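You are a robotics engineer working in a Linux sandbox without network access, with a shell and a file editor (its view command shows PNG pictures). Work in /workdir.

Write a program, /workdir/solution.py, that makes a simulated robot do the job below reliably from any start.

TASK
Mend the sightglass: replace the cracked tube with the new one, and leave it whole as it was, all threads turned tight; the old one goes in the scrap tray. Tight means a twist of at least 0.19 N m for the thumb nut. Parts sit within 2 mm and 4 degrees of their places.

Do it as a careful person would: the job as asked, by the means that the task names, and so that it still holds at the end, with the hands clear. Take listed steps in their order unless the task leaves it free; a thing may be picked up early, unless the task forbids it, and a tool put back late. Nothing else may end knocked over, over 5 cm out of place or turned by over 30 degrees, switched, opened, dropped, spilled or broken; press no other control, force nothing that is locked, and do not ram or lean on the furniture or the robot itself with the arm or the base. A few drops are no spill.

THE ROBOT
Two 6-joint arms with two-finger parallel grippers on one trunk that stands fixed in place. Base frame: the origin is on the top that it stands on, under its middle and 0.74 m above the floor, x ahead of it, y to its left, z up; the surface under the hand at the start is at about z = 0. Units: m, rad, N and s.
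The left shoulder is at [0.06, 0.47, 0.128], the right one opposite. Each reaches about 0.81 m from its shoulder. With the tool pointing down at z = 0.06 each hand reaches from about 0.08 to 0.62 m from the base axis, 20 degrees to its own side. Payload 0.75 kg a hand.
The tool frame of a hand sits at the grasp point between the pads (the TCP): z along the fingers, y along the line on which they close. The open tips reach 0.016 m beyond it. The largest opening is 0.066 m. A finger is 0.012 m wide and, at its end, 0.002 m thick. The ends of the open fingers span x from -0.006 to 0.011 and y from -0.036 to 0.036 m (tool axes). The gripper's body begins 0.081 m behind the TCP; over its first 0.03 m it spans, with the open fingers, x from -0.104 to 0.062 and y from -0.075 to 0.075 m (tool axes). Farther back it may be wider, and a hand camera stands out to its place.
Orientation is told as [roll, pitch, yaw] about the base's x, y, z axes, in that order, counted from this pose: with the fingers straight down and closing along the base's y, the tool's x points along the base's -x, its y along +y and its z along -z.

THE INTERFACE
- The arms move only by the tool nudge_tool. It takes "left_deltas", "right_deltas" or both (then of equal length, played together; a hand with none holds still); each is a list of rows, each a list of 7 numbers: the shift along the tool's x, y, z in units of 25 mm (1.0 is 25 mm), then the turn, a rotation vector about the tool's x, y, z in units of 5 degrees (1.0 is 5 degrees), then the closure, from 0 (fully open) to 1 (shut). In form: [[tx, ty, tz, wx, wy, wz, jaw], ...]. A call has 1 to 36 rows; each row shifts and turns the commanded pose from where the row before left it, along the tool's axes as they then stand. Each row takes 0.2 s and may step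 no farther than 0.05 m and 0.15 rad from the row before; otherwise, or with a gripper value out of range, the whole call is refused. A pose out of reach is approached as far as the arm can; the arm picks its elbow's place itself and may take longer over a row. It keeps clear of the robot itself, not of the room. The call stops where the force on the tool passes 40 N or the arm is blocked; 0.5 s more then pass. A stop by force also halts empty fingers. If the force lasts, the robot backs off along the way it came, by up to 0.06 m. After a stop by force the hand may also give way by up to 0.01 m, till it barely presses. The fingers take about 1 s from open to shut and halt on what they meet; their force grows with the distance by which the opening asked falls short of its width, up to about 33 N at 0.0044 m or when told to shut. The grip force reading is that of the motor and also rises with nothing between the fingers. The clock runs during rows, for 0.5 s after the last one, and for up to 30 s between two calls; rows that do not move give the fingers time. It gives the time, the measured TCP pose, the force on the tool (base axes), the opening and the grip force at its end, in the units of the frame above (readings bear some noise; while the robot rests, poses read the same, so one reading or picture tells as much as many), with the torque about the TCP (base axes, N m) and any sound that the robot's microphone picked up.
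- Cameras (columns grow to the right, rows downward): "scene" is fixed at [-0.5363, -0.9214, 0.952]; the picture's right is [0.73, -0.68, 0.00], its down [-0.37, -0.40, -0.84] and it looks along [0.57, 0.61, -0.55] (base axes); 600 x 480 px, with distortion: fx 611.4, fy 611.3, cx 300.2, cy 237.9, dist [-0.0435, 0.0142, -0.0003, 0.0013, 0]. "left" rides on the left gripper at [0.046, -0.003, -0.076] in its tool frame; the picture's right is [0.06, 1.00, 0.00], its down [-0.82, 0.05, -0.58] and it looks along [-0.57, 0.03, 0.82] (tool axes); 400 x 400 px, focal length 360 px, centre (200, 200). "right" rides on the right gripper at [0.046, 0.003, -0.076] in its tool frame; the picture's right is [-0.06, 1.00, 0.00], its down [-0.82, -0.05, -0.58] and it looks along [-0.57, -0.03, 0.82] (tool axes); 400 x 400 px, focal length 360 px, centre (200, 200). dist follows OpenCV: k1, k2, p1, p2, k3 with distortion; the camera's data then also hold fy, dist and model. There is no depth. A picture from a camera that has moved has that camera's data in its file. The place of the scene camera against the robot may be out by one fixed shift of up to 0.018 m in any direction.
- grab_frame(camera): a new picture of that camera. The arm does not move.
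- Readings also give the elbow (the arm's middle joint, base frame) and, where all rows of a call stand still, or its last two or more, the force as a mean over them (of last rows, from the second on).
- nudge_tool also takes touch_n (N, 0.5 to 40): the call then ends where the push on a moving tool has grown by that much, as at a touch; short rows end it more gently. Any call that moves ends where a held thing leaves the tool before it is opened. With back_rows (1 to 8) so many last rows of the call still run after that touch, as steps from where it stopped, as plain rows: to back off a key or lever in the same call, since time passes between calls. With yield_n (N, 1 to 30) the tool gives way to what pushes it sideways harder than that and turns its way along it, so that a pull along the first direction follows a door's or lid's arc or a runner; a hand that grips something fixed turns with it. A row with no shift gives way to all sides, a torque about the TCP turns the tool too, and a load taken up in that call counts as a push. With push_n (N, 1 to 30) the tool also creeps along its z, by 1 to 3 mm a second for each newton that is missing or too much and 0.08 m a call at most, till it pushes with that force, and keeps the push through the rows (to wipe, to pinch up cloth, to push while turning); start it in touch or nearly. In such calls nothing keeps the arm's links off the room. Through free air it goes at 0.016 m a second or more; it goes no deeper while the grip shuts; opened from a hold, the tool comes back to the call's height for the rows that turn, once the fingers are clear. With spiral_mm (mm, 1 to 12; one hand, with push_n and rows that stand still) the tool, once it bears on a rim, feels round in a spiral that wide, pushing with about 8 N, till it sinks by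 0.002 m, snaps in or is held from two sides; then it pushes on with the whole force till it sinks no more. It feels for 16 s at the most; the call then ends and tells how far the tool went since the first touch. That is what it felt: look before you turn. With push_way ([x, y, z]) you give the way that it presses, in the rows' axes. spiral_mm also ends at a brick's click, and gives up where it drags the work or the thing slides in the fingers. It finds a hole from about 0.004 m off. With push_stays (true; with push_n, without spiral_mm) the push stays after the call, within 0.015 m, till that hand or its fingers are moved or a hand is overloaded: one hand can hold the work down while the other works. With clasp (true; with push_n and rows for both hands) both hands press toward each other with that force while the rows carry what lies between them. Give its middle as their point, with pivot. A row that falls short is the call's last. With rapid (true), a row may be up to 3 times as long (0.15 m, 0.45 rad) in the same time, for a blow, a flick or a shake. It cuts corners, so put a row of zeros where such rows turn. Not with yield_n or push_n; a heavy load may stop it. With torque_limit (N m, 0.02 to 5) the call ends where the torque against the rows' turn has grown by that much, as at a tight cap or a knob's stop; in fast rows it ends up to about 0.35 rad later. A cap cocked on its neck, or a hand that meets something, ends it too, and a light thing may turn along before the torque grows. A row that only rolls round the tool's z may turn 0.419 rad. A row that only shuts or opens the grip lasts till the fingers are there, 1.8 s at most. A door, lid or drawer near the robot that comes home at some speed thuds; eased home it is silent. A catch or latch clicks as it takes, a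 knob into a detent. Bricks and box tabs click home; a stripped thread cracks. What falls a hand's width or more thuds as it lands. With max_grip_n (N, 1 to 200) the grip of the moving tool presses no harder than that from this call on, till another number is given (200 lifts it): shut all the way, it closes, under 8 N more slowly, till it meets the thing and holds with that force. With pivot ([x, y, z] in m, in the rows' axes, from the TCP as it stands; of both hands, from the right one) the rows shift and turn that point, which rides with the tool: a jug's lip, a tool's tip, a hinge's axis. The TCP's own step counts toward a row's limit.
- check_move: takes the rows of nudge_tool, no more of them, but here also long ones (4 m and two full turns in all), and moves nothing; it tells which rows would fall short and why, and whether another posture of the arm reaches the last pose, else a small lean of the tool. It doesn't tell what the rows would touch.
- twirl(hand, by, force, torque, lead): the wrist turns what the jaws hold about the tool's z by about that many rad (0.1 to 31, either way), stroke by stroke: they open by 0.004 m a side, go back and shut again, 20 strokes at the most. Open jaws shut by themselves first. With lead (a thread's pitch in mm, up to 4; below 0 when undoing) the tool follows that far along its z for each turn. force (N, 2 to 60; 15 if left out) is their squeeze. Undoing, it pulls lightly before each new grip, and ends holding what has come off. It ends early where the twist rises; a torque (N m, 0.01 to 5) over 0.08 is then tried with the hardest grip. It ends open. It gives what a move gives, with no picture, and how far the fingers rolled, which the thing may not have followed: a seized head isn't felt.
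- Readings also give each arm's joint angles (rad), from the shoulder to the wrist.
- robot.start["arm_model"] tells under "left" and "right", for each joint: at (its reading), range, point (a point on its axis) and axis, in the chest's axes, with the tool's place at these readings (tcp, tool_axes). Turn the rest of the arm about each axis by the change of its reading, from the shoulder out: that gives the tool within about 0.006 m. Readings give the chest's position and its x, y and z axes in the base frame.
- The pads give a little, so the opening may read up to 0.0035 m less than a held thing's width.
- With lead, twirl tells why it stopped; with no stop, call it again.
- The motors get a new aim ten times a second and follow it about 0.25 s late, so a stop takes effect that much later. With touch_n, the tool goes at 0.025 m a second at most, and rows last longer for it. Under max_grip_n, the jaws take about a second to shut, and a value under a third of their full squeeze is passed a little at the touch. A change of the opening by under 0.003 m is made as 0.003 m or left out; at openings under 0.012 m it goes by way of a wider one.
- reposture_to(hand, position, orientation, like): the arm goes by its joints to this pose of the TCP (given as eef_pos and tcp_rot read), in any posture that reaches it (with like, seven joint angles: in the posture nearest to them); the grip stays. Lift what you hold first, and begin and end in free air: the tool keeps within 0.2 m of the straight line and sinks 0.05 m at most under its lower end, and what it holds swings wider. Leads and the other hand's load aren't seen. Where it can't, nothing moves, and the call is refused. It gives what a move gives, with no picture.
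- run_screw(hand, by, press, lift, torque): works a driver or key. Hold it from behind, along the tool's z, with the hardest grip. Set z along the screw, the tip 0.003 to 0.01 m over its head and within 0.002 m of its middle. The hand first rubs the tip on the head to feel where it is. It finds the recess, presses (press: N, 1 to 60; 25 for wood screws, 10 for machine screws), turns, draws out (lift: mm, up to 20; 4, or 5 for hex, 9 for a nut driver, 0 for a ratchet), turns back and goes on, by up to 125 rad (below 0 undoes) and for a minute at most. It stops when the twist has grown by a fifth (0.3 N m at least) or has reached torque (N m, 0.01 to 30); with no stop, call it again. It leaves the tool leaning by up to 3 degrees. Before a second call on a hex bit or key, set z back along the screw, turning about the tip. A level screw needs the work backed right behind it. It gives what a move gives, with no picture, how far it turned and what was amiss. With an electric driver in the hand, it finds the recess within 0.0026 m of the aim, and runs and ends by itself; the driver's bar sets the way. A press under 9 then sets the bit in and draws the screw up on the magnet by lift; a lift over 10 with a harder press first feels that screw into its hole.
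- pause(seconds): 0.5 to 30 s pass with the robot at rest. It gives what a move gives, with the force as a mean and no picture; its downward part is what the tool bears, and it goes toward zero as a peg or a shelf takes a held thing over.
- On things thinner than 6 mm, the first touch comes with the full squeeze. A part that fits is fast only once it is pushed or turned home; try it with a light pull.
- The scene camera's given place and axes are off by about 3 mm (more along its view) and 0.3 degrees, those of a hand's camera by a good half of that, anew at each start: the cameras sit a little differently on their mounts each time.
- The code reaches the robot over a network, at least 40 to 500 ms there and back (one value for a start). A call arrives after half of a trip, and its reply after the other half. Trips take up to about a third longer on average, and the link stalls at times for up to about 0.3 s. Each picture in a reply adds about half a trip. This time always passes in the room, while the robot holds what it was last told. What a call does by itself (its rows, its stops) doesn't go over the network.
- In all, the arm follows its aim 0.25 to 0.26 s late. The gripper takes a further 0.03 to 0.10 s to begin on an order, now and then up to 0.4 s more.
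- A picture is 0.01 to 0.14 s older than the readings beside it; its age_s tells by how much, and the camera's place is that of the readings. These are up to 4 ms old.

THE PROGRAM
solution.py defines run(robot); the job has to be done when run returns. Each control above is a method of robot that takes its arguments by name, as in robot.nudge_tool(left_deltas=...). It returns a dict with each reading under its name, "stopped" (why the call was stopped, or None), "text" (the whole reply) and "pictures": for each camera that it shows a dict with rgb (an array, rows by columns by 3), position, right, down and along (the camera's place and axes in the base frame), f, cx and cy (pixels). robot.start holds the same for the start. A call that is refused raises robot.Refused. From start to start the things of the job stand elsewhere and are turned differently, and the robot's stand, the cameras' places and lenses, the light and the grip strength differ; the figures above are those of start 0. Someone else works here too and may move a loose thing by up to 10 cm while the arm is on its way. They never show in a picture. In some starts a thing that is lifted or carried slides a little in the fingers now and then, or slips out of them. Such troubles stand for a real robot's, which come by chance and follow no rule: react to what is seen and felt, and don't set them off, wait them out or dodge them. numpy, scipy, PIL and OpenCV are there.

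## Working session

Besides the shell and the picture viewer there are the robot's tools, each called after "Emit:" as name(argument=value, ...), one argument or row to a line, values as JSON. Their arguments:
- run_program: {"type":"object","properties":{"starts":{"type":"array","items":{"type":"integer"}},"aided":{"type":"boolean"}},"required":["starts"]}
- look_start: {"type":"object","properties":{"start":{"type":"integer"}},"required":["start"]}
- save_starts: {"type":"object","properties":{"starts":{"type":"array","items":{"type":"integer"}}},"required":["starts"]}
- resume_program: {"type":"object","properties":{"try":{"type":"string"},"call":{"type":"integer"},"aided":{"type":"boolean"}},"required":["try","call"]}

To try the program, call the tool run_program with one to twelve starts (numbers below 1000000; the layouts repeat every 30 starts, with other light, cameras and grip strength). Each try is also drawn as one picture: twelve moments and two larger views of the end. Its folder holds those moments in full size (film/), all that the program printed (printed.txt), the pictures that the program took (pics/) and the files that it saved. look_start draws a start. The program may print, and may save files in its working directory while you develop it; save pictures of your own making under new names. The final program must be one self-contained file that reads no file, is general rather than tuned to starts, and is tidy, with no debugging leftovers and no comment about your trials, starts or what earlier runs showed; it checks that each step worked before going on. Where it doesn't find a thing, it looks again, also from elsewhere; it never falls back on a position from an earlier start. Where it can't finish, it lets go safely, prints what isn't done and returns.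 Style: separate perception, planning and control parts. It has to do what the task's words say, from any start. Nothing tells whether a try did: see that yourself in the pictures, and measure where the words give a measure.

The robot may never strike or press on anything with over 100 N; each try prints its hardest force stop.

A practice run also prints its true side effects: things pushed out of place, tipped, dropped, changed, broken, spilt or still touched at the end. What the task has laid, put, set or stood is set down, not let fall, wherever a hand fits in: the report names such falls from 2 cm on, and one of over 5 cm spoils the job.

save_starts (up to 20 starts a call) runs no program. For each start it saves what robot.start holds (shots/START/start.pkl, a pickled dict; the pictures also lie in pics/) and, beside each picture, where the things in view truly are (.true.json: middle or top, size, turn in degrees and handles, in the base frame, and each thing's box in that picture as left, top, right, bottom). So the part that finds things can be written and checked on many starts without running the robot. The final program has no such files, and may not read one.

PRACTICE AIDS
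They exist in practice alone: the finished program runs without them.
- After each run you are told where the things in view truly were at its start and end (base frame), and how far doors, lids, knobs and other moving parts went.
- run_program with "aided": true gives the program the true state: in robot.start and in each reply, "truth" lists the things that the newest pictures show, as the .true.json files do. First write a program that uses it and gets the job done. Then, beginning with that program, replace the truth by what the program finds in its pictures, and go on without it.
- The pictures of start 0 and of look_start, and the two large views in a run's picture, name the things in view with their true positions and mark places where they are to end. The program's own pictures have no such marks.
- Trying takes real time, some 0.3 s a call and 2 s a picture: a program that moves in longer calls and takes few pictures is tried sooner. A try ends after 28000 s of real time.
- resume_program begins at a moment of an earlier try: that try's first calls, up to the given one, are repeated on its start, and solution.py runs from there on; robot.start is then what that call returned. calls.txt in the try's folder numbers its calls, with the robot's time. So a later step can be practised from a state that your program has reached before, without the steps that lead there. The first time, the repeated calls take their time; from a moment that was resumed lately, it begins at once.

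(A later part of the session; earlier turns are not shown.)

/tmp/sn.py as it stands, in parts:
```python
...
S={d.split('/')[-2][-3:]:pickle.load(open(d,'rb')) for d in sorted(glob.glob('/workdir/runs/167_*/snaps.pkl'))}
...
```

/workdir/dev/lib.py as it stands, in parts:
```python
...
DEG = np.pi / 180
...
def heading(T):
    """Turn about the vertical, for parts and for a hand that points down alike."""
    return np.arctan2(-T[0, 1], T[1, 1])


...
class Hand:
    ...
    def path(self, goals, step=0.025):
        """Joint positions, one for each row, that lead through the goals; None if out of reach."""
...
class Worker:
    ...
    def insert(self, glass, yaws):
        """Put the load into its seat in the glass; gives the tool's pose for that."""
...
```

```bash
cd /workdir && cat src/50_arm.py; cat /tmp/sn.py /tmp/e5.py; cat build.sh
```

```text
# --------------------------------------------------------------------------------------
# Control: the arm's kinematics, its calibration and friction-aware motion
# --------------------------------------------------------------------------------------

class Dropped(Exception):
    """The hand has lost what it held."""


class Chain:
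    """Nominal kinematics of one arm, from the robot's own description."""

    def __init__(self, model, chest):
        self.used = [k for k, axis in enumerate(model["axis"]) if np.linalg.norm(axis) > 0.5]
        axes = np.array(model["axis"])[self.used]
        self.axes = axes / np.linalg.norm(axes, axis=1)[:, None]
        self.points = np.array(model["point"])[self.used] + chest
        self.home = np.array(model["at"])[self.used]
        self.low, self.high = np.array(model["range"])[self.used].T
        self.tool = pose(np.add(model["tcp"], chest), orthonormal(model["tool_axes"]).T)
        self.swing_sense, self.roll_sense = np.sign(self.axes[[0, 5], 2])

    def frames(self, q):
        T, axes, points = np.eye(4), [], []
        for axis, point, angle in zip(self.axes, self.points, q - self.home):
            axes.append(T[:3, :3] @ axis)
            points.append(apply(T, point))
            R = rot(axis * angle)
            T = T @ pose(point - R @ point, R)
        return T @ self.tool, np.array(axes), np.array(points)

    def forward(self, q):
        return self.frames(q)[0]

    def solve(self, goal, q, forward=None):
        """Joint angles near q that put the tool at goal, or None."""
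        for _ in range(40):
            T, axes, points = self.frames(q)
            miss = gap(forward(q) if forward else T, goal)
            if np.abs(miss).max() < 1e-5:
                return q if np.all((q > self.low) & (q < self.high)) else None
            J = np.c_[np.cross(axes, T[:3, 3] - points), axes].T
            step = J.T @ np.linalg.solve(J @ J.T + 1e-6 * np.eye(6), miss)
            q = q + step * min(1.0, 0.4 / np.abs(step).max())
        return None


class Calibration:
    """Where the camera truly is at given joint readings, learnt from views of the stand.

    The unknowns are an offset for each joint, the sag of shoulder and elbow under their
    load, the camera's seat on the hand, and the place of the stand.
    """

    PRIOR = np.r_[np.array([1.2, 0.8, 0.8, 2.5, 2.5, 3.5]) * DEG, 0.02, 0.02,
                  [1.0 * MM] * 3, [0.2 * DEG] * 3, 0.012, 0.012, 1.5 * DEG]
    SCATTER = spread(0.35 * MM, 0.1 * DEG)

    def __init__(self, chain, mount):
        self.chain, self.mount = chain, mount
        self.restart(np.eye(4))

    def restart(self, stand):
        self.stand_guess = np.r_[stand[:2, 3], heading(stand)]
        self.anchor = None
        self.x = np.zeros(len(self.PRIOR))
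        self.sightings = []

    def own_camera(self, q, x):
        v = x * self.PRIOR
        points = self.chain.frames(q)[2]
        levers = np.linalg.norm(points[4, :2] - points[1:3, :2], axis=1) - (0.37, 0.3)
        offsets = v[:6] + np.r_[0, v[6:8] * levers, 0, 0, 0]
        return self.chain.forward(q + offsets) @ displaced(self.mount, v[8:14])

    def camera(self, q):
        """The camera's pose; with an anchor, in the frame in which the stand is there."""
        T = self.own_camera(q, self.x)
        return T if self.anchor is None else self.anchor @ inverse(self.own_stand(self.x)) @ T

    def roll_offset(self):
        return self.x[5] * self.PRIOR[5]

    def tool(self, q):
        return self.camera(q) @ inverse(self.mount)

    def own_stand(self, x):
        place = self.stand_guess + (x * self.PRIOR)[14:]
        return upright(place[0], place[1], 0, place[2])

    def stand(self):
        return self.own_stand(self.x) if self.anchor is None else self.anchor

    def add(self, q, view):
        """Take in a view whose pose was fitted to the stand."""
        stand = self.stand()
        turn = np.kron(np.eye(2), stand[:3, :3])
        covariance = np.linalg.inv(turn.T @ view.information @ turn + np.eye(6))
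        weight = np.linalg.inv(np.linalg.cholesky(covariance + np.diag(self.SCATTER ** 2)))
        self.sightings.append((q, inverse(stand) @ view.T, weight))
        trust = np.ones(len(self.sightings))
        for _ in range(3):
            self.x = least_squares(lambda x: np.r_[x, (self.misses(x) * trust[:, None]).ravel()],
                                   self.x, rounds=1)[0]
            trust = (1 + (self.misses(self.x) ** 2).sum(1) / 20) ** -0.5

    def misses(self, x):
        back = inverse(self.own_stand(x))
        return np.array([weight @ gap(seen, back @ self.own_camera(q, x))
                         for q, seen, weight in self.sightings])


class Hand:
    """One arm with its gripper and camera, commanded in true poses.

    A joint stands still until its aim leads it by the width of its friction band, so the
    aims that are sent lead each joint by that much in the way that it has to go.
    """

    BAND = np.array([2.5, 17.0, 6.5, 2.5, 4.5, 4.0]) * MM
    SLACK = np.array([0.6, 1.5, 1.0, 2.0, 2.0, 3.0]) * MM
    SAG = np.array([0.0, 8.0, 0.0, 0.0, 0.0, 0.0]) * MM
    STIFFNESS = np.array([80.0, 85.0, 130.0, 15.0, 35.0, 10.0])
    DRAG = 4.0
    TORQUE_BIAS = np.array([0.0, 0.4, 0.15, 0.0, 0.0, 0.0])

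    def __init__(self, robot, side):
        self.robot, self.side = robot, side
        start = robot.start
        self.chain = Chain(start["arm_model"][side], np.array(start["chest position"]))
        self.jaw = 0.0
        self.note(start)
        self.lead = np.zeros(6)
        self.pressing = False
        self.load = None
        picture = start["pictures"][side]
        self.given_mount = inverse(self.read_pose()) @ camera_pose(picture)
        self.calibration = Calibration(self.chain, self.given_mount)

    # ---- readings

    def note(self, reply):
        self.reply = reply
        q = np.array(self.reading("joint angles"))[self.chain.used]
        finer = self.chain.solve(self.read_pose(), q)
        self.q = finer if finer is not None and np.abs(finer - q).max() < 0.02 else q
        return reply

    def reading(self, name):
        return self.reply[f"{self.side}_{name}"]

    def read_pose(self):
        R = Rotation.from_euler("xyz", self.reading("tcp_rot")).as_matrix()
        return pose(self.reading("eef_pos"), R @ FINGERS_DOWN)

    @property
    def T(self):
        return self.calibration.tool(self.q)

    @property
    def opening(self):
        return self.reading("width")

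    @property
    def force(self):
        return self.reply.get(f"{self.side}_mean force", self.reading("contact_force"))

    def hull(self):
        """Points on the hand, and on its load or where its fingers are bound for, in tool axes."""
        if self.load:
            return np.r_[hand_hull(self.opening), apply(self.load.hold, self.load.shape.hull())]
        return np.r_[hand_hull(self.opening), hand_hull((1 - self.jaw) * JAW_TRAVEL)]

    def felt_lead(self):
        """How far each joint's aim leads it, judged by the motors' torque."""
        _, axes, points = self.chain.frames(self.q)
        torque = np.r_[np.cross(axes[:3], points[4] - points[:3]) @ self.force,
                       axes[3:] @ self.reading("ft_torque")]
        return (self.TORQUE_BIAS - torque) / self.STIFFNESS

    # ---- pictures

    def picture(self):
        return self.robot.grab_frame(camera=self.side)["pictures"][self.side]

    def view(self, picture=None, spread=None):
        view = View(picture or self.picture(), self.calibration.camera(self.q), spread)
        view.mask_fingers(self.T, self.opening)
        if self.load:
            self.load.T = self.T @ self.load.hold
        return view

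    def find_mount(self, picture):
        """Learn the camera's seat on the hand from the fingers in a picture."""
        view = View(picture, self.given_mount, spread(1.6 * MM, 0.17 * DEG))
        fingers = [Body(fingers_shape(self.opening), np.eye(4))]
        align_roughly(view, fingers, view, 30, scales=(0.94, 0.97, 1.0, 1.03, 1.06))
        fit([view], fingers, anchors={view: self.given_mount})
        self.calibration.mount = view.T
        return fingers[0].support

    # ---- motion

    def joints_for(self, goal, q=None):
        return self.chain.solve(goal, self.q if q is None else q, self.calibration.tool)

    def aim(self, q, lead):
        return self.chain.forward(q + lead - self.SAG)

    def rows(self, aims):
        rows = []
        for a, b in zip(aims, aims[1:]):
            step = inverse(a) @ b
            rows.append([*(step[:3, 3] / 0.025).tolist(),
                         *(rotvec(step[:3, :3]) / (5 * DEG)).tolist(), float(self.jaw)])
        return rows

    def send(self, rows, **options):
        """Play rows; False if they were stopped or fell short."""
        reply = self.note(self.robot.nudge_tool(**{f"{self.side}_deltas": rows}, **options))
        done = not reply["stopped"] and "out of reach" not in reply["text"]
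        if not done:
            self.lead, self.pressing = self.felt_lead(), False
        load = self.load
        if load and (self.opening < load.widths[0] / 3 or "left the tool" in reply["text"]):
            self.load = None
            raise Dropped
        return done

    def still(self, count):
        return [[0, 0, 0, 0, 0, 0, self.jaw]] * count

    def follow(self, path, rest=0, **options):
        """Go through joint positions, one for each row; False if the move was stopped."""
        q, lead = self.q, self.lead if self.pressing else np.clip(self.lead, -self.BAND, self.BAND)
        self.pressing = False
        needed = np.abs(np.array(path) - q).max(0) > self.SLACK
        aims = [self.aim(q, lead)]
        for target in path:
            lead = np.where(needed, np.sign(target - q) * self.BAND, lead - (target - q))
            q = target
            last, step = aims[-1], gap(aims[-1], self.aim(q, lead))
            n = int(max(np.linalg.norm(step[:3]) / 0.049, np.linalg.norm(step[3:]) / 0.149)) + 1
            aims += [displaced(last, step * (k + 1) / n) for k in range(n)]
        rows = self.rows(aims) + self.still(rest)
        for k in range(0, len(rows), 36):
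            if not self.send(rows[k:k + 36], **options):
                return False
        self.lead = lead + q - self.q
        return True

    def bearing(self, T):
        return np.arctan2(*(T[:2, 3] - self.chain.points[0, :2])[::-1])

    def radius(self, T):
        return np.linalg.norm(T[:2, 3] - self.chain.points[0, :2])

    def roll_at(self, T):
        """How far the last joint has turned the hand at T, about the vertical."""
        offset = self.chain.roll_sense * self.calibration.roll_offset()
        return wrapped(heading(T) - self.bearing(T) - offset)

    def stations(self, start, goal, step, turn):
        """Poses from start to goal, round the arm's base and the way that the wrist can turn."""
        base = self.chain.points[0] * (1, 1, 0)
        swing = wrapped(self.bearing(goal) - self.bearing(start))
        spin = self.roll_at(goal) - self.roll_at(start)
        swung = pose(base, rot((0, 0, -swing))) @ pose(-base) @ goal
        way = gap(start, displaced(swung, np.r_[0, 0, 0, 0, 0, -spin]))
        length = np.hypot(np.linalg.norm(way[:3]), swing * self.radius(start))
        angle = np.hypot(spin + swing, np.linalg.norm(way[3:]))
        n = int(np.ceil(max(length / step, angle / turn, 1)))
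        return [pose(base, rot((0, 0, swing * f))) @ pose(-base)
                @ displaced(displaced(start, way * f), np.r_[0, 0, 0, 0, 0, spin * f])
                for f in np.arange(1, n + 1) / n]

    def drawn_in(self, T, radius):
        """T, brought toward the arm's base till it is no farther out than radius."""
        return pose(min(0, radius - self.radius(T)) * direction(self.bearing(T))) @ T

    def path(self, goals, step=0.025):
        """Joint positions, one for each row, that lead through the goals; None if out of reach."""
        start, q, path = self.T, self.q, []
        for goal in goals:
            for T in self.stations(start, goal, step, 0.131):
                q = self.joints_for(T, q)
                if q is None:
                    return None
                path.append(q)
            start = goal
        return path

    def through(self, goals, step=0.025, **options):
        path = self.path(goals, step)
        if path is None:
            raise Unreachable(f"the {self.side} hand cannot reach that far")
        return self.follow(path, **options)

    def move(self, goal, step=0.025, **options):
        return self.through([goal], step, **options)

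    def reaches(self, T, spare):
        """Whether the tool can stand at T with that angle to spare in every joint."""
        chain = self.chain
        q = self.joints_for(T, np.r_[chain.swing_sense * self.bearing(T), 0.0, 1.5, 0.0, 1.64,
                                     chain.roll_sense * self.roll_at(T)])
        return q is not None and np.all(np.minimum(q - chain.low, chain.high - q) > spare)

    def objections(self, path):
        """What the robot has against a path: it will not let the arm meet the robot itself."""
        path = path[::-len(path) // 35][::-1]
        aims = [self.aim(self.q, self.lead)] + [self.aim(q, 0) for q in path]
        try:
            text = self.robot.check_move(**{f"{self.side}_deltas": self.rows(aims)})["text"]
        except self.robot.Refused:
            return True
        return "short" in text

    def keeps_clear(self, T, margin):
        """Whether the tool can go down to T, and by margin beyond, without meeting the robot."""
        above = [self.drawn_in(at_height(end, max(0.2, T[2, 3])), 0.28) for end in (self.T, T)]
        beyond = raised(self.drawn_in(T, self.radius(T) - margin / 2), -margin)
        path = self.path([*above, at_height(T, above[1][2, 3]), T, beyond], 0.05)
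        return path is not None and not self.objections(path)

    def relax(self):
        """Take the aim back to where the arm is, so that it presses on nothing."""
        lead = self.lead if self.pressing else np.clip(self.lead, -self.BAND, self.BAND)
        self.lead, self.pressing = np.zeros(6), False
        self.send(self.rows([self.aim(self.q, lead), self.aim(self.q, self.lead)]))

    def roll(self, angle, step=0.415, rest=0, **options):
        """Turn the last joint to angle; False if the turn was stopped."""
        by = angle - self.q[5]
        n = int(np.ceil(abs(by) / step))
        rows = [[0, 0, 0, 0, 0, float(-by / n / (5 * DEG)), self.jaw]] * n
        return self.send(self.still(1) + rows + self.still(rest), **options)

    def descend(self, goal, within=0.6 * MM):
        """Come down on goal in stages, so that the joints keep their way while they correct.

        False if something is in the way.
        """
        stages = [raised(goal, height * MM) for height in (14, 7, 3)]
        for stage in [T for T in stages if T[2, 3] < self.T[2, 3] - MM] + [goal]:
            if not self.move(stage, step=0.008, rest=3) or self.push() > 12:
                return False
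        for _ in range(5):
            miss = gap(self.T, goal)
            level = abs(miss[2]) < 1.2 * MM
            if level and np.linalg.norm(miss[:2]) < within:
                break
            aim = at_height(goal, self.T[2, 3]) if level else goal
            if not self.move(aim, rest=3) or self.push() > 12:
                return False
        return True

    def push(self):
        """The force with which the hand bears down, once it has been moving down."""
        return self.force[2] - self.DRAG

    def press(self, goal, force, step=1.5 * MM):
        """Go down in short steps till the hand bears force (True) or is at goal (False)."""
        z = self.T[2, 3]
        while self.T[2, 3] > goal[2, 3] and z > goal[2, 3] - 8 * MM:
            z -= step
            self.move(at_height(goal, z), rest=2)
            self.pressing = True
            if self.push() > force:
                return True
        return False

    def grip(self, opening, **options):
        self.jaw = float(np.clip(1 - opening / JAW_TRAVEL, 0, 1))
        self.send([[0, 0, 0, 0, 0, 0, self.jaw]] * 2, **options)
        return self.opening
import sys,glob,pickle; sys.path.insert(0,'/workdir/dev')
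from lib import *
S={d.split('/')[-2][-3:]:pickle.load(open(d,'rb')) for d in sorted(glob.glob('/workdir/runs/167_*/snaps.pkl'))}
if __name__=='__main__':
    sel=[S['288'][k] for k in range(len(S['288']))][-3:]+S['285'][0:3]+S['285'][6:9]+S['291'][9:12]
    save([cv2.putText(cv2.resize((255*(s['pic']['rgb'][:240,:300]/255.)**.7).astype(np.uint8),None,fx=1.7,fy=1.7),'lift %.1f tube %s'%(s['lift']*1e3,s['tube'] and s['tube'][0][2]),(5,395),0,.6,(255,255,0)) for s in sel],'/tmp/o.png',3)
def cycle(job,yaws,out):
    w=job.left; h=w.hand; g=job.glass; seal=g.upper_seal
    w.grip_in_glass(g,seal,yaws); start=h.T
    def snap():
        p=h.picture(); tube=[t for t in _log.truth if 'tube' in t['name'] and t['centre'][2]>.08]
        out.append(dict(pic=p,cam=h.calibration.camera(h.q),T=h.T,hold=seal.hold,w=h.opening,lift=h.T[2,3]-start[2,3],stand=g.stand.T,new=g.tube.shape is NEW_TUBE,tube=tube and (tube[0]['centre'],tube[0]['tilt'])))
        say('NOTE snap lift %.1f w%.1f'%(out[-1]['lift']*1e3,h.opening*1e3),out[-1]['tube'])
        pickle.dump(out,open('snaps.pkl','wb'))
    snap()
    for z in (3,6.5): h.move(raised(start,z*MM),rest=2)
    snap()
    h.move(raised(start,10*MM),rest=2); snap()
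    h.press(raised(start,-3*MM),5)
    if h.T[2,3]>start[2,3]+3*MM: w.insert(g,[heading(start)])
    w.release(); g.add(seal)
    w.sees_seated(g,seal)
def run(robot):
    global SAVE
    SAVE=False
    job=drive(robot,until=3); out=[]
    try:
        for k in range(2): cycle(job,ANY_YAW[k::2],out)
        for s in job.steps()[4:8]: say('=====',s.__name__); s()
        for k in range(2): cycle(job,ANY_YAW[k::2],out)
    except Exception as e: say('FAILED',repr(e))
    print(''.join(l[:160] for l in open('say.txt') if 'FAILED' in l or ('NOTE' in l and 'snap' not in l and 'seek' not in l)))
#!/bin/bash
cd /workdir; if [ -z "$1" ]; then cat src/*.py > solution.py; else cat src/*.py dev/devtools.py "$@" > solution.py; fi; cat src/*.py dev/devtools.py > dev/lib.py; python3 -m py_compile solution.py
```

```bash
cd /workdir && grep -n "ANY_YAW =" -r src; cat > /tmp/q1.py <<'E'
import sys; sys.path.insert(0,'/tmp')
from sn import *
for k,v in S.items():
    for i in range(0,len(v)-2,3):
        a,b,c=v[i:i+3]
        z=[s['tube'] and s['tube'][0][2] for s in (a,b,c)]
        foot=(a['T']@a['hold'])[2,3]
        print(k,i//3,'new' if a['new'] else 'old','stand %.1f yaw %.1f rel %.1f'%(heading(a['stand'])/DEG,heading(a['T'])/DEG,(heading(a['T'])-heading(a['stand']))/DEG%30),'w %.1f %.1f'%(a['w']*1e3,c['w']*1e3),'tcp z %.1f hold z %.1f'%(a['T'][2,3]*1e3,a['hold'][2,3]*1e3),'lift %.1f'%(c['lift']*1e3),z, 'LIFTED' if z[2] and z[0] and z[2]-z[0]>.003 else '')
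E
python3 /tmp/q1.py; cat src/30_perception.py
```

```text
src/40_planning.py:7:ANY_YAW = np.arange(0, 360, 15) * DEG
276 0 old stand 0.1 yaw -30.0 rel 29.9 w 6.9 6.9 tcp z 151.9 hold z 23.6 lift 11.6 [0.099, 0.099, 0.099] 
276 1 old stand 0.1 yaw -15.0 rel 14.9 w 5.8 5.8 tcp z 150.4 hold z 22.1 lift 10.7 [0.099, 0.099, 0.099] 
276 2 new stand 0.1 yaw -29.6 rel 0.3 w 6.9 6.9 tcp z 150.8 hold z 22.1 lift 9.0 [0.099, 0.104, 0.108] LIFTED
276 3 new stand 0.1 yaw -14.9 rel 15.0 w 6.2 6.2 tcp z 149.1 hold z 20.1 lift 9.7 [0.099, 0.099, 0.099] 
285 0 old stand -0.7 yaw -29.9 rel 0.7 w 6.8 6.8 tcp z 151.7 hold z 23.0 lift 10.9 [0.099, 0.099, 0.099] 
285 1 old stand -0.7 yaw -15.2 rel 15.4 w 5.8 5.8 tcp z 151.8 hold z 23.0 lift 9.9 [0.099, 0.099, 0.099] 
285 2 new stand -0.7 yaw -30.1 rel 0.5 w 6.8 6.8 tcp z 151.0 hold z 22.1 lift 11.3 [0.099, 0.099, 0.099] 
285 3 new stand -0.7 yaw -15.2 rel 15.5 w 6.5 6.5 tcp z 153.3 hold z 24.7 lift 11.6 [0.099, 0.099, 0.099] 
286 0 old stand -0.0 yaw -29.8 rel 0.2 w 7.0 7.0 tcp z 152.3 hold z 23.6 lift 11.3 [0.099, 0.099, 0.099] 
286 1 old stand -0.0 yaw -15.2 rel 14.8 w 5.6 5.6 tcp z 152.4 hold z 23.5 lift 10.9 [0.1, 0.106, 0.11] LIFTED
286 2 new stand -0.0 yaw -30.1 rel 29.9 w 7.0 7.0 tcp z 151.6 hold z 22.9 lift 10.4 [0.099, 0.104, 0.109] LIFTED
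286 3 new stand -0.0 yaw -14.9 rel 15.1 w 5.9 5.9 tcp z 152.8 hold z 23.9 lift 10.5 [0.1, 0.107, 0.11] LIFTED
287 0 old stand -0.6 yaw -30.0 rel 0.5 w 7.0 7.0 tcp z 151.5 hold z 23.0 lift 10.2 [0.099, 0.099, 0.099] 
287 1 old stand -0.6 yaw -14.8 rel 15.7 w 5.8 5.8 tcp z 149.5 hold z 21.0 lift 11.4 [0.1, 0.105, 0.111] LIFTED
287 2 new stand -0.6 yaw -30.1 rel 0.4 w 7.0 7.0 tcp z 153.0 hold z 24.0 lift 9.2 [0.099, 0.099, 0.099] 
287 3 new stand -0.6 yaw -15.2 rel 15.4 w 5.8 5.8 tcp z 152.2 hold z 23.1 lift 9.4 [0.099, 0.099, 0.099] 
288 0 old stand 0.2 yaw -30.1 rel 29.7 w 7.0 7.0 tcp z 153.2 hold z 24.5 lift 11.5 [0.099, 0.099, 0.099] 
288 1 old stand 0.2 yaw -15.0 rel 14.8 w 5.9 5.9 tcp z 153.0 hold z 24.5 lift 10.4 [0.099, 0.105, 0.108] LIFTED
289 0 old stand -0.6 yaw -29.4 rel 1.2 w 6.8 6.8 tcp z 151.8 hold z 23.2 lift 10.9 [0.099, 0.099, 0.099] 
289 1 old stand -0.6 yaw -14.8 rel 15.8 w 5.8 5.4 tcp z 151.6 hold z 22.9 lift 10.2 [0.099, 0.105, 0.109] LIFTED
289 2 new stand -0.6 yaw -29.8 rel 0.8 w 6.8 6.8 tcp z 151.0 hold z 22.1 lift 9.9 [0.099, 0.104, 0.108] LIFTED
289 3 new stand -0.6 yaw -15.1 rel 15.5 w 5.8 5.8 tcp z 151.0 hold z 21.9 lift 11.4 [0.099, 0.106, 0.111] LIFTED
290 0 old stand -0.6 yaw -29.6 rel 1.0 w 7.0 7.0 tcp z 153.3 hold z 24.6 lift 10.5 [0.099, 0.099, 0.099] 
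290 1 old stand -0.6 yaw -15.2 rel 15.4 w 6.0 6.0 tcp z 152.2 hold z 22.9 lift 10.9 [0.099, 0.099, 0.099] 
290 2 new stand -0.6 yaw -30.0 rel 0.6 w 6.7 6.7 tcp z 153.9 hold z 24.8 lift 10.5 [0.099, 0.099, 0.099] 
290 3 new stand -0.6 yaw -15.0 rel 15.7 w 6.5 6.5 tcp z 151.2 hold z 22.1 lift 11.3 [0.099, 0.099, 0.099] 
291 0 old stand -0.3 yaw -30.0 rel 0.3 w 7.0 7.0 tcp z 150.1 hold z 21.5 lift 11.7 [0.099, 0.099, 0.099] 
291 1 old stand -0.3 yaw -15.5 rel 14.8 w 5.9 5.9 tcp z 149.3 hold z 21.1 lift 10.3 [0.1, 0.099, 0.099] 
291 2 new stand -0.3 yaw -30.0 rel 0.3 w 7.0 7.0 tcp z 152.1 hold z 23.3 lift 9.9 [0.099, 0.106, 0.11] LIFTED
291 3 new stand -0.3 yaw -15.0 rel 15.3 w 6.2 5.9 tcp z 149.7 hold z 21.0 lift 11.3 [0.099, 0.107, 0.111] LIFTED
292 0 old stand 0.6 yaw -149.8 rel 29.5 w 7.0 7.0 tcp z 152.5 hold z 23.8 lift 10.7 [0.099, 0.099, 0.099] 
292 1 old stand 0.6 yaw -135.1 rel 14.3 w 6.1 6.1 tcp z 153.7 hold z 24.6 lift 12.0 [0.099, 0.099, 0.099] 
292 2 new stand 0.6 yaw -150.1 rel 29.3 w 6.7 6.7 tcp z 152.8 hold z 23.9 lift 11.0 [0.1, 0.107, 0.111] LIFTED
292 3 new stand 0.6 yaw -134.9 rel 14.5 w 6.4 6.4 tcp z 153.3 hold z 24.4 lift 11.0 [0.099, 0.105, 0.111] LIFTED
293 0 old stand -0.4 yaw -29.9 rel 0.6 w 7.0 7.0 tcp z 151.4 hold z 22.6 lift 10.1 [0.099, 0.099, 0.099] 
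293 1 old stand -0.4 yaw -15.1 rel 15.3 w 6.2 6.2 tcp z 152.1 hold z 23.6 lift 11.1 [0.099, 0.099, 0.099] 
293 2 new stand -0.4 yaw -30.1 rel 0.3 w 6.2 6.2 tcp z 150.6 hold z 21.7 lift 10.8 [0.099, 0.107, 0.11] LIFTED
293 3 new stand -0.4 yaw -15.1 rel 15.3 w 7.0 7.0 tcp z 151.2 hold z 22.6 lift 11.3 [0.099, 0.099, 0.099] 


# --------------------------------------------------------------------------------------
# Perception: fitting shapes to the edges in pictures
# --------------------------------------------------------------------------------------

def camera_pose(picture):
    axes = np.array([picture["right"], picture["down"], picture["along"]]).T
    return pose(picture["position"], orthonormal(axes))


class View:
    """A picture with its camera's pose. With a spread, a fit may correct that pose."""

    def __init__(self, picture, T=None, spread=None):
        self.rgb = np.asarray(picture["rgb"])
        self.T = camera_pose(picture) if T is None else T
        self.spread = spread
        self.information = None
        self.focal = np.array([picture["f"], picture.get("fy", picture["f"])])
        self.centre = np.array([picture["cx"], picture["cy"]]) - 0.5
        if "dist" in picture:
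            K = np.eye(3)
            K[:2, :2], K[:2, 2] = np.diag(self.focal), self.centre
            self.rgb = cv2.undistort(self.rgb, K, np.asarray(picture["dist"], float))
        self.tone = cv2.GaussianBlur(16 * np.sqrt(self.rgb.astype(np.float32) + 4), (0, 0), 0.8)
        self.gx = cv2.Sobel(self.tone, cv2.CV_32F, 1, 0, scale=1 / 8)
        self.gy = cv2.Sobel(self.tone, cv2.CV_32F, 0, 1, scale=1 / 8)
        blueness = self.tone @ np.float32([-0.4, -0.6, 1.0])
        self.blue = blueness - cv2.GaussianBlur(blueness, (0, 0), 3.0)
        self.clear = np.zeros(self.rgb.shape[:2], np.uint8)
        self.clear[3:-3, 3:-3] = 1

    def local(self, points):
        return (np.asarray(points) - self.T[:3, 3]) @ self.T[:3, :3]

    def project(self, points):
        X = self.local(points)
        return X[..., :2] / np.maximum(X[..., 2:], 1e-3) * self.focal + self.centre

    def rays(self, pixels):
        flat = (np.asarray(pixels) - self.centre) / self.focal
        return np.concatenate([flat, np.ones_like(flat[..., :1])], -1) @ self.T[:3, :3].T

    def on_plane(self, pixels, z):
        ray = self.rays(pixels)
        return self.T[:3, 3] + ray * (z - self.T[2, 3]) / np.minimum(ray[..., 2:], -1e-3)

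    def index(self, points):
        """Row and column of each point; what is out of the picture falls on its border."""
        X = self.local(points)
        pixels = X[..., :2] / np.maximum(X[..., 2:], 1e-3) * self.focal + self.centre + 0.5
        pixels = np.clip(pixels * (X[..., 2:] > 0.02), 0, np.array(self.clear.shape[::-1]) - 1)
        return pixels[..., 1].astype(int), pixels[..., 0].astype(int)

    def shows(self, points):
        """Which points fall on the part of the picture that the fingers leave free."""
        return self.clear[self.index(points)] > 0

    def shade(self, points):
        return np.median(self.rgb[self.index(points)].mean(-1))

    def mask_fingers(self, tool, opening):
        height = self.clear.shape[0]
        covered = np.zeros_like(self.clear)
        for side, outline in zip((-1, 1), finger_outlines(opening)):
            u = self.project(apply(tool, outline))
            outer, lower = u[0] + 3 * (u[0] - u[1]), u[4] + 2 * (u[4] - u[3])
            corner = (outer[0] + side * height, 3 * height)
            cv2.fillPoly(covered, [np.round([outer, *u, lower, corner]).astype(np.int32)], 1)
        self.clear[cv2.dilate(covered, np.ones((7, 7), np.uint8)) > 0] = 0

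    def mask(self, body):
        outline = cv2.convexHull(self.project(apply(body.T, body.shape.hull())).astype(np.int32))
        cv2.fillConvexPoly(self.clear, outline, 0)
        cv2.polylines(self.clear, [outline], True, 0, 7)

    def edge_candidates(self, pixels, normals, contrast, reach):
        """Offsets and strengths of the edges that cross each normal within reach pixels."""
        t = np.arange(-reach, reach + 0.01, 0.5)
        tangents = np.c_[-normals[:, 1], normals[:, 0]]
        across = along = blue = 0
        for k in (-1.5, 0, 1.5):
            at = pixels[:, None] + normals[:, None] * t[:, None] + k * tangents[:, None]
            at = at.astype(np.float32)
            gx, gy, line = (cv2.remap(g, at[..., 0], at[..., 1], cv2.INTER_LINEAR) / 3
                            for g in (self.gx, self.gy, self.blue))
            blue = blue + line
            across = across + gx * normals[:, None, :1] + gy * normals[:, None, 1:]
            along = along + gx * tangents[:, None, :1] + gy * tangents[:, None, 1:]
        strength = np.sqrt((across ** 2).mean(2))
        fitting = np.sqrt((along ** 2).mean(2)) < 0.5 * strength + 0.3
        fitting &= across.mean(2) * contrast[:, None] >= 0
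        printed = contrast == BLUE_LINE
        strength[printed], fitting[printed] = blue[printed], True
        a, b, c = strength[:, :-2], strength[:, 1:-1], strength[:, 2:]
        peak = (b > a) & (b >= c) & (b > 0.5) & fitting[:, 1:-1]
        offset = t[1:-1] + 0.25 * (a - c) / np.minimum(a - 2 * b + c, -1e-6)
        return np.where(peak, offset, 0), np.where(peak, b ** 2 / (b ** 2 + 4), 0)


class Outline:
    """The edge points of one body that a view should show."""

    def __init__(self, view, body, others=(), spacing=5.0, clipped=True):
        eye = view.T[:3, 3]
        distance = np.linalg.norm(body.T[:3, 3] - eye)
        step = np.clip(spacing * distance / view.focal[0], 0.8 * MM, 8 * MM)
        own, tangents, outward, contrast = body.shape.edges(apply(inverse(body.T), eye), step)
        points = apply(body.T, own)
        keep = view.shows(points) | (not clipped)
        for other in {body, *others}:
            back = inverse(other.T)
            keep &= ~other.shape.hides(apply(back, points), apply(back, eye))
        self.view, self.body = view, body
        self.own, self.contrast, points = own[keep], contrast[keep], points[keep]
        self.pixels = view.project(points)
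        t, o = (view.project(points + 1e-4 * v[keep] @ body.T[:3, :3].T) - self.pixels
                for v in (tangents, outward))
        normals = np.c_[t[:, 1], -t[:, 0]] / (np.linalg.norm(t, axis=1)[:, None] + 1e-12)
        self.normals = normals * np.where((normals * o).sum(1) < 0, -1, 1)[:, None]
        self.offsets = self.strengths = None

    def search(self, reach):
        self.offsets, self.strengths = self.view.edge_candidates(
            self.pixels, self.normals, self.contrast, reach)

    def match(self, sigma):
        """Each point's distance to its edge, the trust in that, and its pixels per metre."""
        view, points = self.view, apply(self.body.T, self.own)
        moved = ((view.project(points) - self.pixels) * self.normals).sum(1)
        miss = self.offsets - moved[:, None]
        weight = self.strengths * np.exp(-0.5 * (miss / sigma) ** 2)
        if sigma < 2.5:
            weight = weight * (weight == weight.max(1, keepdims=True))
        total = weight.sum(1)
        X, n = view.local(points), self.normals * view.focal
        depth = np.maximum(X[:, 2:], 1e-3)
        slope = np.c_[n, -(n * X[:, :2] / depth).sum(1)] / depth @ view.T[:3, :3].T
        return (weight * miss).sum(1) / (total + 1e-9), total / (total + 0.15), slope, points


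def fit(views, bodies, blur=4.0, anchors=None, screens=()):
    """Move all views and bodies that have a spread until the edges agree.

    blur is how many pixels the first guess may be off by; anchors are the poses that the
    spreads refer to, where these differ from the first guess; screens only hide edges.
    """
    free = [item for item in [*views, *bodies] if item.spread is not None]
    anchors = {**{item: item.T for item in free}, **(anchors or {})}
    columns = {item: slice(6 * k, 6 * k + 6) for k, item in enumerate(free)}
    prior = np.concatenate([np.zeros(0)] + [item.spread ** -2.0 for item in free])
    stages = [s for s in (12.0, 8.0, 5.0, 3.0, 2.0, 1.4) if s <= blur] + [1.0, 1.0]
    for sigma in stages:
        outlines = [Outline(view, body, [*bodies, *screens]) for view in views for body in bodies]
        outlines = [outline for outline in outlines if len(outline.own)]
        for outline in outlines:
            outline.search(int(3 * sigma) + 2)
        for _ in range(4):
            H, g = np.zeros((len(prior), len(prior))), np.zeros(len(prior))
            trusts = {body: [np.zeros(0)] for body in bodies}
            for outline in outlines:
                miss, trust, slope, points = outline.match(sigma)
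                trusts[outline.body].append(trust)
                J = np.zeros((len(miss), len(prior)))
                for item, sign in ((outline.view, -1), (outline.body, 1)):
                    if item in columns:
                        lever = np.cross(points - item.T[:3, 3], slope)
                        J[:, columns[item]] = sign * np.c_[slope, lever]
                weight = trust / (4 * sigma ** 2)
                H += J.T @ (J * weight[:, None])
                g += J.T @ (weight * miss)
            if not free:
                break
            strayed = np.concatenate([gap(anchors[item], item.T) for item in free])
            step = np.linalg.solve(H + np.diag(prior), g - prior * strayed)
            for item in free:
                item.T = displaced(item.T, step[columns[item]])
                item.information = H[columns[item], columns[item]]
    for body in bodies:
        trust = np.concatenate(trusts[body])
        body.points, body.support = len(trust), trust.sum() / max(len(trust), 1)


def support(bodies):
    return sum(b.support * b.points for b in bodies) / max(1, sum(b.points for b in bodies))


class EdgeMap:
    """Edge strength of a view by direction, blurred, for scoring many guesses quickly."""

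    BINS = 24

    def __init__(self, view, blur=1.5):
        power = (view.gx ** 2 + view.gy ** 2).mean(2)
        angle = np.arctan2(view.gy.mean(2), view.gx.mean(2))

        def soften(power, share=1.0):
            m = (power / (power + 9) * share * view.clear).astype(np.float32)
            m = cv2.GaussianBlur(cv2.dilate(m, None), (0, 0), blur)
            return m - cv2.GaussianBlur(m, (0, 0), 8 * blur)

        maps = [soften(power, np.maximum(0, np.cos(angle - TURN * k / self.BINS)) ** 8)
                for k in range(self.BINS)]
        either = np.maximum(maps, np.roll(maps, self.BINS // 2, 0))
        self.maps = np.concatenate([maps, either, [soften(view.blue.clip(0) ** 2)]])

    def layers(self, normals, contrast, roll=0.0):
        angle = np.arctan2(normals[:, 1], normals[:, 0]) + roll + np.pi * (contrast < 0)
        layer = np.round(angle / TURN * self.BINS).astype(int) % self.BINS
        return np.where(contrast == BLUE_LINE, 2 * self.BINS, layer + self.BINS * (contrast == 0))

    def best_shift(self, pixels, layers, reach):
        """The shift of all pixels, up to reach, that puts most of them on their edges."""
        height, width = self.maps.shape[1:]
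        total = np.zeros((2 * reach + 1, 2 * reach + 1), np.float32)
        for (x, y), layer in zip(np.round(pixels).astype(int) - reach, layers):
            x0, y0 = max(x, 0), max(y, 0)
            x1, y1 = min(x + 2 * reach + 1, width), min(y + 2 * reach + 1, height)
            if x1 > x0 and y1 > y0:
                total[y0 - y:y1 - y, x0 - x:x1 - x] += self.maps[layer, y0:y1, x0:x1]
        row, column = np.unravel_index(total.argmax(), total.shape)
        return total[row, column] / max(len(pixels), 1), np.array([column, row]) - reach


def align_roughly(view, bodies, item, reach, scales=(1.0,), rolls=(0.0,)):
    """Slide the bodies' outline over the picture and move item, a view or body, to match."""
    shown = bodies if item is view else [item]
    outlines = [Outline(view, body, bodies, spacing=8.0) for body in shown]
    pixels, normals, contrast = (np.concatenate([getattr(o, name) for o in outlines])
                                 for name in ("pixels", "normals", "contrast"))
    if len(pixels) < 10:
        return
    edges, middle, found = EdgeMap(view), pixels.mean(0), []
    for scale in scales:
        for roll in rolls:
            warped = (pixels - middle) @ (scale * rot((0, 0, roll))[:2, :2]).T + middle
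            score, shift = edges.best_shift(warped, edges.layers(normals, contrast, roll), reach)
            found.append((score, warped + shift))
    target = max(found, key=lambda f: f[0])[1]
    anchor = item.T

    def misses(step):
        item.T = displaced(anchor, step * item.spread)
        seen = np.concatenate([view.project(apply(o.body.T, o.own)) for o in outlines])
        return np.r_[(seen - target).ravel() / np.sqrt(len(target)), step]

    misses(least_squares(misses, np.zeros(6))[0])


def least_squares(misses, x, rounds=5):
    """Gauss-Newton on parameters of about unit size; gives the solution and its covariance."""
    for _ in range(rounds):
        r = misses(x)
        J = np.array([misses(x + 1e-3 * e) - r for e in np.eye(len(x))]).T / 1e-3
        covariance = np.linalg.inv(J.T @ J)
        x = x - covariance @ J.T @ r
    return x, covariance
```

```bash
cd /workdir && ls -d runs/*_start{276,285,360,365} ; ls runs/162_start360; head -c 1500 runs/162_start360/calls.txt; sed -n 200,204p runs/162_start360/calls.txt | cut -c1-400; cat src/40_planning.py
```

```text
runs/123_start276
runs/124_start276
runs/125_start276
runs/126_start276
runs/127_start276
runs/128_start276
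runs/129_start276
runs/131_start276
runs/137_start276
runs/138_start276
runs/139_start276
runs/141_start276
runs/142_start276
runs/143_start276
runs/144_start285
runs/145_start285
runs/146_start285
runs/147_start285
runs/149_start285
runs/152_start285
runs/153_start285
runs/154_start285
runs/155_start276
runs/155_start285
runs/157_start285
runs/159_start285
runs/162_start360
runs/162_start365
runs/163_start360
runs/163_start365
runs/164_start360
runs/165_start360
runs/166_start365
runs/167_start276
runs/167_start285
calls.txt
film
film.png
pics
printed.txt
solution.py
1 0.4 s grab_frame
2 2.5 s check_move
3 5.6 s nudge_tool
4 5.8 s grab_frame
5 6.4 s check_move
6 9.1 s nudge_tool
7 9.2 s grab_frame
8 9.8 s check_move
9 12.6 s nudge_tool
10 12.9 s grab_frame
11 13.5 s check_move
12 16.3 s nudge_tool
13 16.5 s grab_frame
14 17.1 s check_move
15 19.9 s nudge_tool
16 20.1 s grab_frame
17 20.7 s check_move
18 24.1 s nudge_tool
19 24.3 s grab_frame
20 24.9 s grab_frame
21 25.6 s check_move
22 31.5 s nudge_tool
23 31.6 s grab_frame
24 31.9 s check_move
25 34.9 s nudge_tool
26 35.1 s grab_frame
27 35.3 s check_move
28 38.4 s nudge_tool
29 38.5 s grab_frame
30 38.7 s grab_frame
31 57.4 s check_move
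32 57.6 s check_move
33 60.4 s nudge_tool
34 60.6 s grab_frame
35 63.1 s check_move
36 66.6 s nudge_tool
37 66.7 s grab_frame
38 68.8 s nudge_tool
39 70.4 s nudge_tool
40 71.9 s nudge_tool
41 73.4 s nudge_tool
42 74.8 s nudge_tool
43 76.3 s nudge_tool
44 77.8 s nudge_tool
45 79.2 s nudge_tool
46 80.1 s nudge_tool
47 82.5 s nudge_tool
48 86.3 s nudge_tool
49 90.2 s nudge_tool
50 94.0 s nudge_tool
51 98.1 s nudge_tool
52 101.9 s nudge_tool
53 105.7 s nudge_tool
54 109.6 s nudge_tool
55 113.4 s nudge_tool
56 117.3 s nudge_tool
57 118.5 s nudge_tool
58 119.4 s nudge_tool
59 120.6 s nudge_tool
60 121.5 s nudge_tool
61 125.2 s nudge_tool
62 129.4 s nudge_tool
63 133.4 s nudge_tool
64 137.3 s nudge_tool
65 138.6 s nudge_tool
66 139.9 s nudge_tool
67 141.2 s nudge_tool
68 142.5 s nudge_tool
69 142.7 s check_move
70 142.9 s check_move
71 147.0 s nudge_tool
72 147200 395.3 s grab_frame
201 396.5 s nudge_tool
202 399.0 s nudge_tool
203 400.4 s nudge_tool
204 401.9 s nudge_tool


# --------------------------------------------------------------------------------------
# Planning: room for the hands, routes, grips and places to put things
# --------------------------------------------------------------------------------------

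ANY_YAW = np.arange(0, 360, 15) * DEG
CARRYING_HEIGHT = 0.095

# Grips for a part on its side: the hand's turn from the part's heading, and its lean.
STRAIGHT = [(0, 0), (np.pi, 0)]
LEANING = [(0, 35 * DEG), (np.pi, -55 * DEG)]


class Unfinished(Exception):
    """A step that could not be done."""


class Unreachable(Unfinished):
    """A pose that the hand cannot get to."""


class Bench:
    """What stands where."""

    def __init__(self, hands):
        self.things = [Body(MAST, np.eye(4))]
        self.things += [Body(ARM_BASE, upright(*hand.chain.points[0, :2])) for hand in hands]
        self.bare_within = None
        self.snags = []

    def without(self, *things):
        return [thing for thing in self.things if thing not in things]

    def distances(self, points, *ignored):
        return np.min([thing.shape.distance(apply(inverse(thing.T), points))
                       for thing in self.without(*ignored)], axis=0)

    def clearance(self, points, *ignored):
        return self.distances(points, *ignored).min()

    def snags_near(self, T):
        """How often a hand has not got through to about this pose; the very pose counts twice."""
        steps = [gap(snag, T) for snag in self.snags]
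        return sum(np.linalg.norm(step[:3]) < 0.01 and np.linalg.norm(step[3:]) < angle * DEG
                   for step in steps for angle in (5, 40))

    def rule_out(self, spot):
        """Put nothing at this spot any more."""
        self.bare_within[np.linalg.norm(TABLE[:, :2] - spot[:2, 3], axis=1) < 0.035] = 0

    def free_places(self, part, centre, reach, step):
        """Places round centre where a part could stand without being in another thing."""
        places = grid(centre * (1, 1, 0), reach, step)
        return places[self.distances(places + (0, 0, 2 * MM), part) > 0.008]


def routes(bench, hand, goal, lift, trail):
    """Ways to goal, by lift higher than what is in the way asks for: direct, then detours.

    The last of them first go back along the hand's trail, which leads out of a tight corner.
    """
    hull = hand.hull()

    def room(T):
        return bench.clearance(apply(T, hull), hand.load)

    def lowest(T, margin):
        z = CARRYING_HEIGHT + T[2, 3] - apply(T, hull)[:, 2].min()
        while z < 0.33 and room(at_height(T, z)) < margin:
            z += 0.006
        return z

    counts = sorted({min(count, len(trail)) for count in (0, 3, 8, 16)})
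    for count, margin, radius in product(counts, (0.014, 0.004), (np.inf, 0.3, 0.24, 0.18)):
        back = trail[::-1][:count]
        if not all(room(T) > 2 * MM for T in back):
            return
        start = back[-1] if back else hand.T
        stations = [start]
        for corner in (hand.drawn_in(start, radius), hand.drawn_in(goal, radius), goal):
            corner = at_height(corner, start[2, 3])
            if np.abs(gap(stations[-1], corner)).max() > 1e-4:
                stations += hand.stations(stations[-1], corner, 0.022, 0.13)
        needs = ndimage.maximum_filter1d([lowest(T, margin) for T in stations], 3)
        needs[0], needs[-1] = max(needs[0], start[2, 3]), max(needs[-1], goal[2, 3])
        rising, falling = np.maximum.accumulate(needs), np.maximum.accumulate(needs[::-1])[::-1]
        apart = np.abs(np.subtract.outer(*[np.arange(len(needs))] * 2))
        heights = (np.minimum(rising, falling) - 0.015 * apart).max(1) + lift
        way = [at_height(T, z) for T, z in zip(stations, heights)]
        if min(map(room, way)) > min(0.01, room(way[0]), room(way[-1])) - 2 * MM:
            yield back + way + [goal]


def possible(bench, hand, T, hull, ignored, rise, room=0.0, spare=0.2):
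    """Whether the hand has that much room at T, and can be lifted from there by rise.

    The arms keep off their outer sides, where no camera has looked.
    """
    outward, points = hand.bearing(T) * np.sign(hand.chain.points[0, 1]), apply(T, hull)
    return (outward < 45 * DEG and abs(hand.roll_at(T)) < 2.7
            and min(0.73 - np.abs(points[:, 1]).max(), bench.clearance(points, *ignored)) > room
            and hand.reaches(raised(T, rise), spare))


def best_pose(bench, hand, poses, hull, ignored=(), rise=0.0, liked=None, work=np.eye(4)):
    """The pose with enough room, in line with the work, and near the liked or present heading."""
    def merit(T):
        if liked is None:
            turning = 0.002 * abs(hand.roll_at(T) - hand.roll_at(hand.T))
        else:
            turning = 0.01 * abs(wrapped(heading(T) - liked))
        return (min(bench.clearance(apply(T, hull), *ignored), 0.025)
                - turning - 0.1 * tilt(inverse(work) @ T) - 0.04 * bench.snags_near(T))

    poses = sorted(poses, key=merit, reverse=True)
    for margin, spare in ((0.02, 0.2), (0.005, 0.06)):
        for T in poses:
            if (possible(bench, hand, T, hull, ignored, rise, spare=spare)
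                    and hand.keeps_clear(T, margin)):
                return T
    raise Unreachable(f"the {hand.side} hand has no room to get there")


def table_grips(part):
    """The poses for gripping a part on the table: straight down, or leaning for more reach."""
    if part.toppled:
        return part.side_grips(part.T, STRAIGHT if part.shape is OLD_TUBE else LEANING + STRAIGHT)
    yaws = heading(part.T) + THIRDS if part.shape is FLANGE else ANY_YAW
    leans = [0, -15, -30, 20, 35] + ([] if part.shape is UPPER_SEAL else [-45, -55])
    return [part.grip_pose(yaw, lean=lean * DEG) for lean in leans for yaw in yaws]


def placings(bench, hand, spot):
    """The poses for standing the load at a spot; what is held crosswise is laid there instead.

    Unless it is the cracked tube, it is laid so that a leaning hand can take it and stand it up.
    """
    part = hand.load
    if tilt(part.hold) < 65 * DEG:
        return [part.held_pose(yaw, spot) for yaw in ANY_YAW]
    rests = [spot @ upright(0, 0, 0, yaw) @ ON_ITS_SIDE[part.shape] for yaw in ANY_YAW]
    hull = swept_hull(part.opening)
    return [rest @ inverse(part.hold) for rest in rests if part.shape is OLD_TUBE
            or any(possible(bench, hand, T, hull, [part], CARRYING_HEIGHT, 0.01)
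                   for T in part.side_grips(rest, LEANING))]


def quarter_turn(T, yaw):
    """The poses that take a corner of the fingertips through a quarter turn about a place."""
    return [pointing_down(T[:3, 3], yaw) @ pose(axes=rot((0, lean, 0))) @ pose((-0.009, 0, -0.015))
            for lean in np.linspace(-55, 35, 7) * DEG]


def turning_yaw(bench, hand, part, spot, room):
    """A heading at which the hand has that much room to stand a seal on its edge, or None.

    Headed straight away from its base, the wrist would have to pass its stretched pose.
    """
    hull = swept_hull(JAW_TRAVEL)
    for yaw in hand.bearing(spot) + ANY_YAW[2:-1]:
        poses = (quarter_turn(at_height(spot, 0.0055), yaw)[:1]
                 + quarter_turn(at_height(spot, 0.025), yaw)[3::3])
        if (all(possible(bench, hand, T, hull, [part], 0.06, room, 0.1 + 5 * room) for T in poses)
                and all(hand.keeps_clear(T, 0.015 + room) for T in poses)):
            return yaw
    return None


def turning_spot(bench, hand, part):
    """A bare place close to a seal, with room to stand it on its edge and tip it over."""
    places = TABLE[(bench.bare_within > 0.04) & (bench.distances(TABLE, part) > 0.045)]
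    spots = [pose(place) for place in places if 0.21 < hand.radius(pose(place)) < 0.5]
    spots.sort(key=lambda spot: np.linalg.norm(gap(spot, part.T)[:3]))
    for room, spot in [*product([0.018], spots[::3]), *product([0.007], spots)]:
        if turning_yaw(bench, hand, part, spot, room) is not None:
            return spot
    raise Unfinished(f"there is no room to turn the {part.name} over")


def vantage(bench, hand, place, height):
    """A pose from which the hand's camera has a free view of a place on the table."""
    place = place * (1, 1, 0)
    poses = [pointing_down(place + (0, 0, height) - 0.35 * height * direction(yaw), yaw)
             for yaw in ANY_YAW[::2]]
    screens = [(thing.shape, inverse(thing.T)) for thing in bench.things
               if thing.shape.distance(apply(inverse(thing.T), [place])) > 0.01]
    poses = [T for T in poses if not any(
        shape.hides(apply(back, [place]), (back @ T @ hand.calibration.mount)[:3, 3])
        for shape, back in screens)]
    return best_pose(bench, hand, poses, hand.hull())


def parking_spot(bench, giver, taker, part, near):
    """A bare place close to near, where one hand can put the part down and one can take it."""
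    hull, fingers = part.shape.hull(), hand_hull(JAW_TRAVEL)
    places = TABLE[bench.bare_within > np.hypot(*hull[:, :2].T).max() + 0.012]
    places = sorted(places, key=lambda place: np.linalg.norm(place[:2] - near[:2]))

    def has_room(hand, spot, leans, room):
        grips = (part.grip_pose(yaw, spot, lean) for lean in leans for yaw in ANY_YAW[::2])
        return sum(possible(bench, hand, T, fingers, [part], CARRYING_HEIGHT + 0.015, room / 2)
                   for T in grips) > 60 * room

    for room, nearest, farthest, leans in ((0.05, 0.22, 0.52, [0]), (0.03, 0.21, 0.53, [0]),
                                           (0.015, 0.18, 0.54, [0]),
                                           (0.015, 0.18, 0.6, [-15 * DEG, -30 * DEG])):
        for spot in map(pose, places):
            if (nearest < giver.radius(spot) < 0.54 and nearest < taker.radius(spot) < farthest
                    and bench.clearance(apply(spot, hull), part) > room
                    and has_room(giver, spot, [0], room) and has_room(taker, spot, leans, room)):
                return spot
    raise Unfinished(f"there is no free place for the {part.name}")
```

```bash
cd /workdir && cat > /tmp/q2.py <<'E'
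import json,glob,sys,numpy as np
for d in sys.argv[1:]:
    print(d)
    out=[]
    for f in sorted(glob.glob(f'runs/{d}/pics/*left*.json')):
        j=json.load(open(f)); p=j['position']; r=j['right']
        out.append('%s z%.0f y%.0f'%(f.split('/')[-1][:3],p[2]*1e3,np.degrees(np.arctan2(r[1],r[0]))+90))
    print(' | '.join(out[14:34]))
E
python3 /tmp/q2.py 162_start360 123_start276 144_start285 162_start361 162_start362; ls -d runs/12[0-3]_*276 runs/14[0-4]_*285; ls runs/162_start360/pics | head -50 | tr '\n' ' '
```

```text
162_start360
157 z180 y-59 | 181 z292 y110 | 216 z175 y180 | 236 z306 y181 | 255 z168 y195 | 277 z286 y151 | 295 z155 y180 | 316 z269 y181 | 342 z251 y121 | 346 z198 y76 | 363 z224 y151 | 374 z257 y180 | 398 z208 y180 | 406 z211 y180 | 411 z247 y180 | 415 z188 y210 | 431 z256 y151 | 451 z258 y151 | 455 z286 y151 | 477 z257 y151
123_start276
160 z173 y-72 | 179 z295 y101 | 219 z171 y184 | 239 z305 y183 | 256 z166 y184 | 276 z287 y153 | 293 z154 y213 | 313 z271 y184 | 346 z257 y183 | 350 z254 y184 | 366 z234 y183 | 376 z235 y183 | 392 z235 y183 | 409 z233 y183 | 425 z234 y183 | 436 z232 y183 | 447 z233 y183 | 457 z234 y184 | 467 z233 y183 | 482 z198 y184
144_start285
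161 z168 y212 | 182 z293 y104 | 219 z166 y181 | 242 z299 y181 | 259 z166 y182 | 279 z285 y152 | 293 z150 y181 | 315 z268 y181 | 329 z267 y181 | 344 z267 y181
162_start361
169 z174 y216 | 192 z295 y114 | 240 z176 y201 | 262 z309 y184 | 282 z169 y186 | 302 z292 y155 | 319 z155 y216 | 339 z273 y184 | 371 z260 y184 | 376 z203 y170 | 397 z228 y215 | 408 z260 y184 | 424 z214 y185 | 429 z217 y184 | 437 z215 y184 | 445 z215 y185 | 449 z247 y184 | 453 z192 y245 | 465 z262 y155 | 483 z256 y184
162_start362
157 z172 y187 | 177 z291 y108 | 213 z172 y-54 | 232 z297 y188 | 252 z166 y187 | 273 z282 y158 | 295 z154 y187 | 314 z263 y187 | 346 z252 y187 | 350 z193 y188 | 372 z224 y247 | 389 z254 y188 | 410 z207 y187 | 415 z209 y187 | 419 z243 y187 | 423 z185 y217 | 438 z254 y158 | 459 z252 y187 | 473 z254 y187 | 477 z185 y187
runs/123_start276
runs/144_start285
000_left.json 000_left.png 000_right.json 000_right.png 000_scene.json 000_scene.png 001_scene.json 001_scene.png 005_left.json 005_left.png 008_left.json 008_left.png 012_left.json 012_left.png 015_left.json 015_left.png 019_left.json 019_left.png 022_left.json 022_left.png 023_scene.json 023_scene.png 027_left.json 027_left.png 030_left.json 030_left.png 034_left.json 034_left.png 035_scene.json 035_scene.png 040_left.json 040_left.png 044_left.json 044_left.png 090_left.json 090_left.png 111_left.json 111_left.png 157_left.json 157_left.png 181_left.json 181_left.png 216_left.json 216_left.png 236_left.json 236_left.png 255_left.json 255_left.png 277_left.json 277_left.png 
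```

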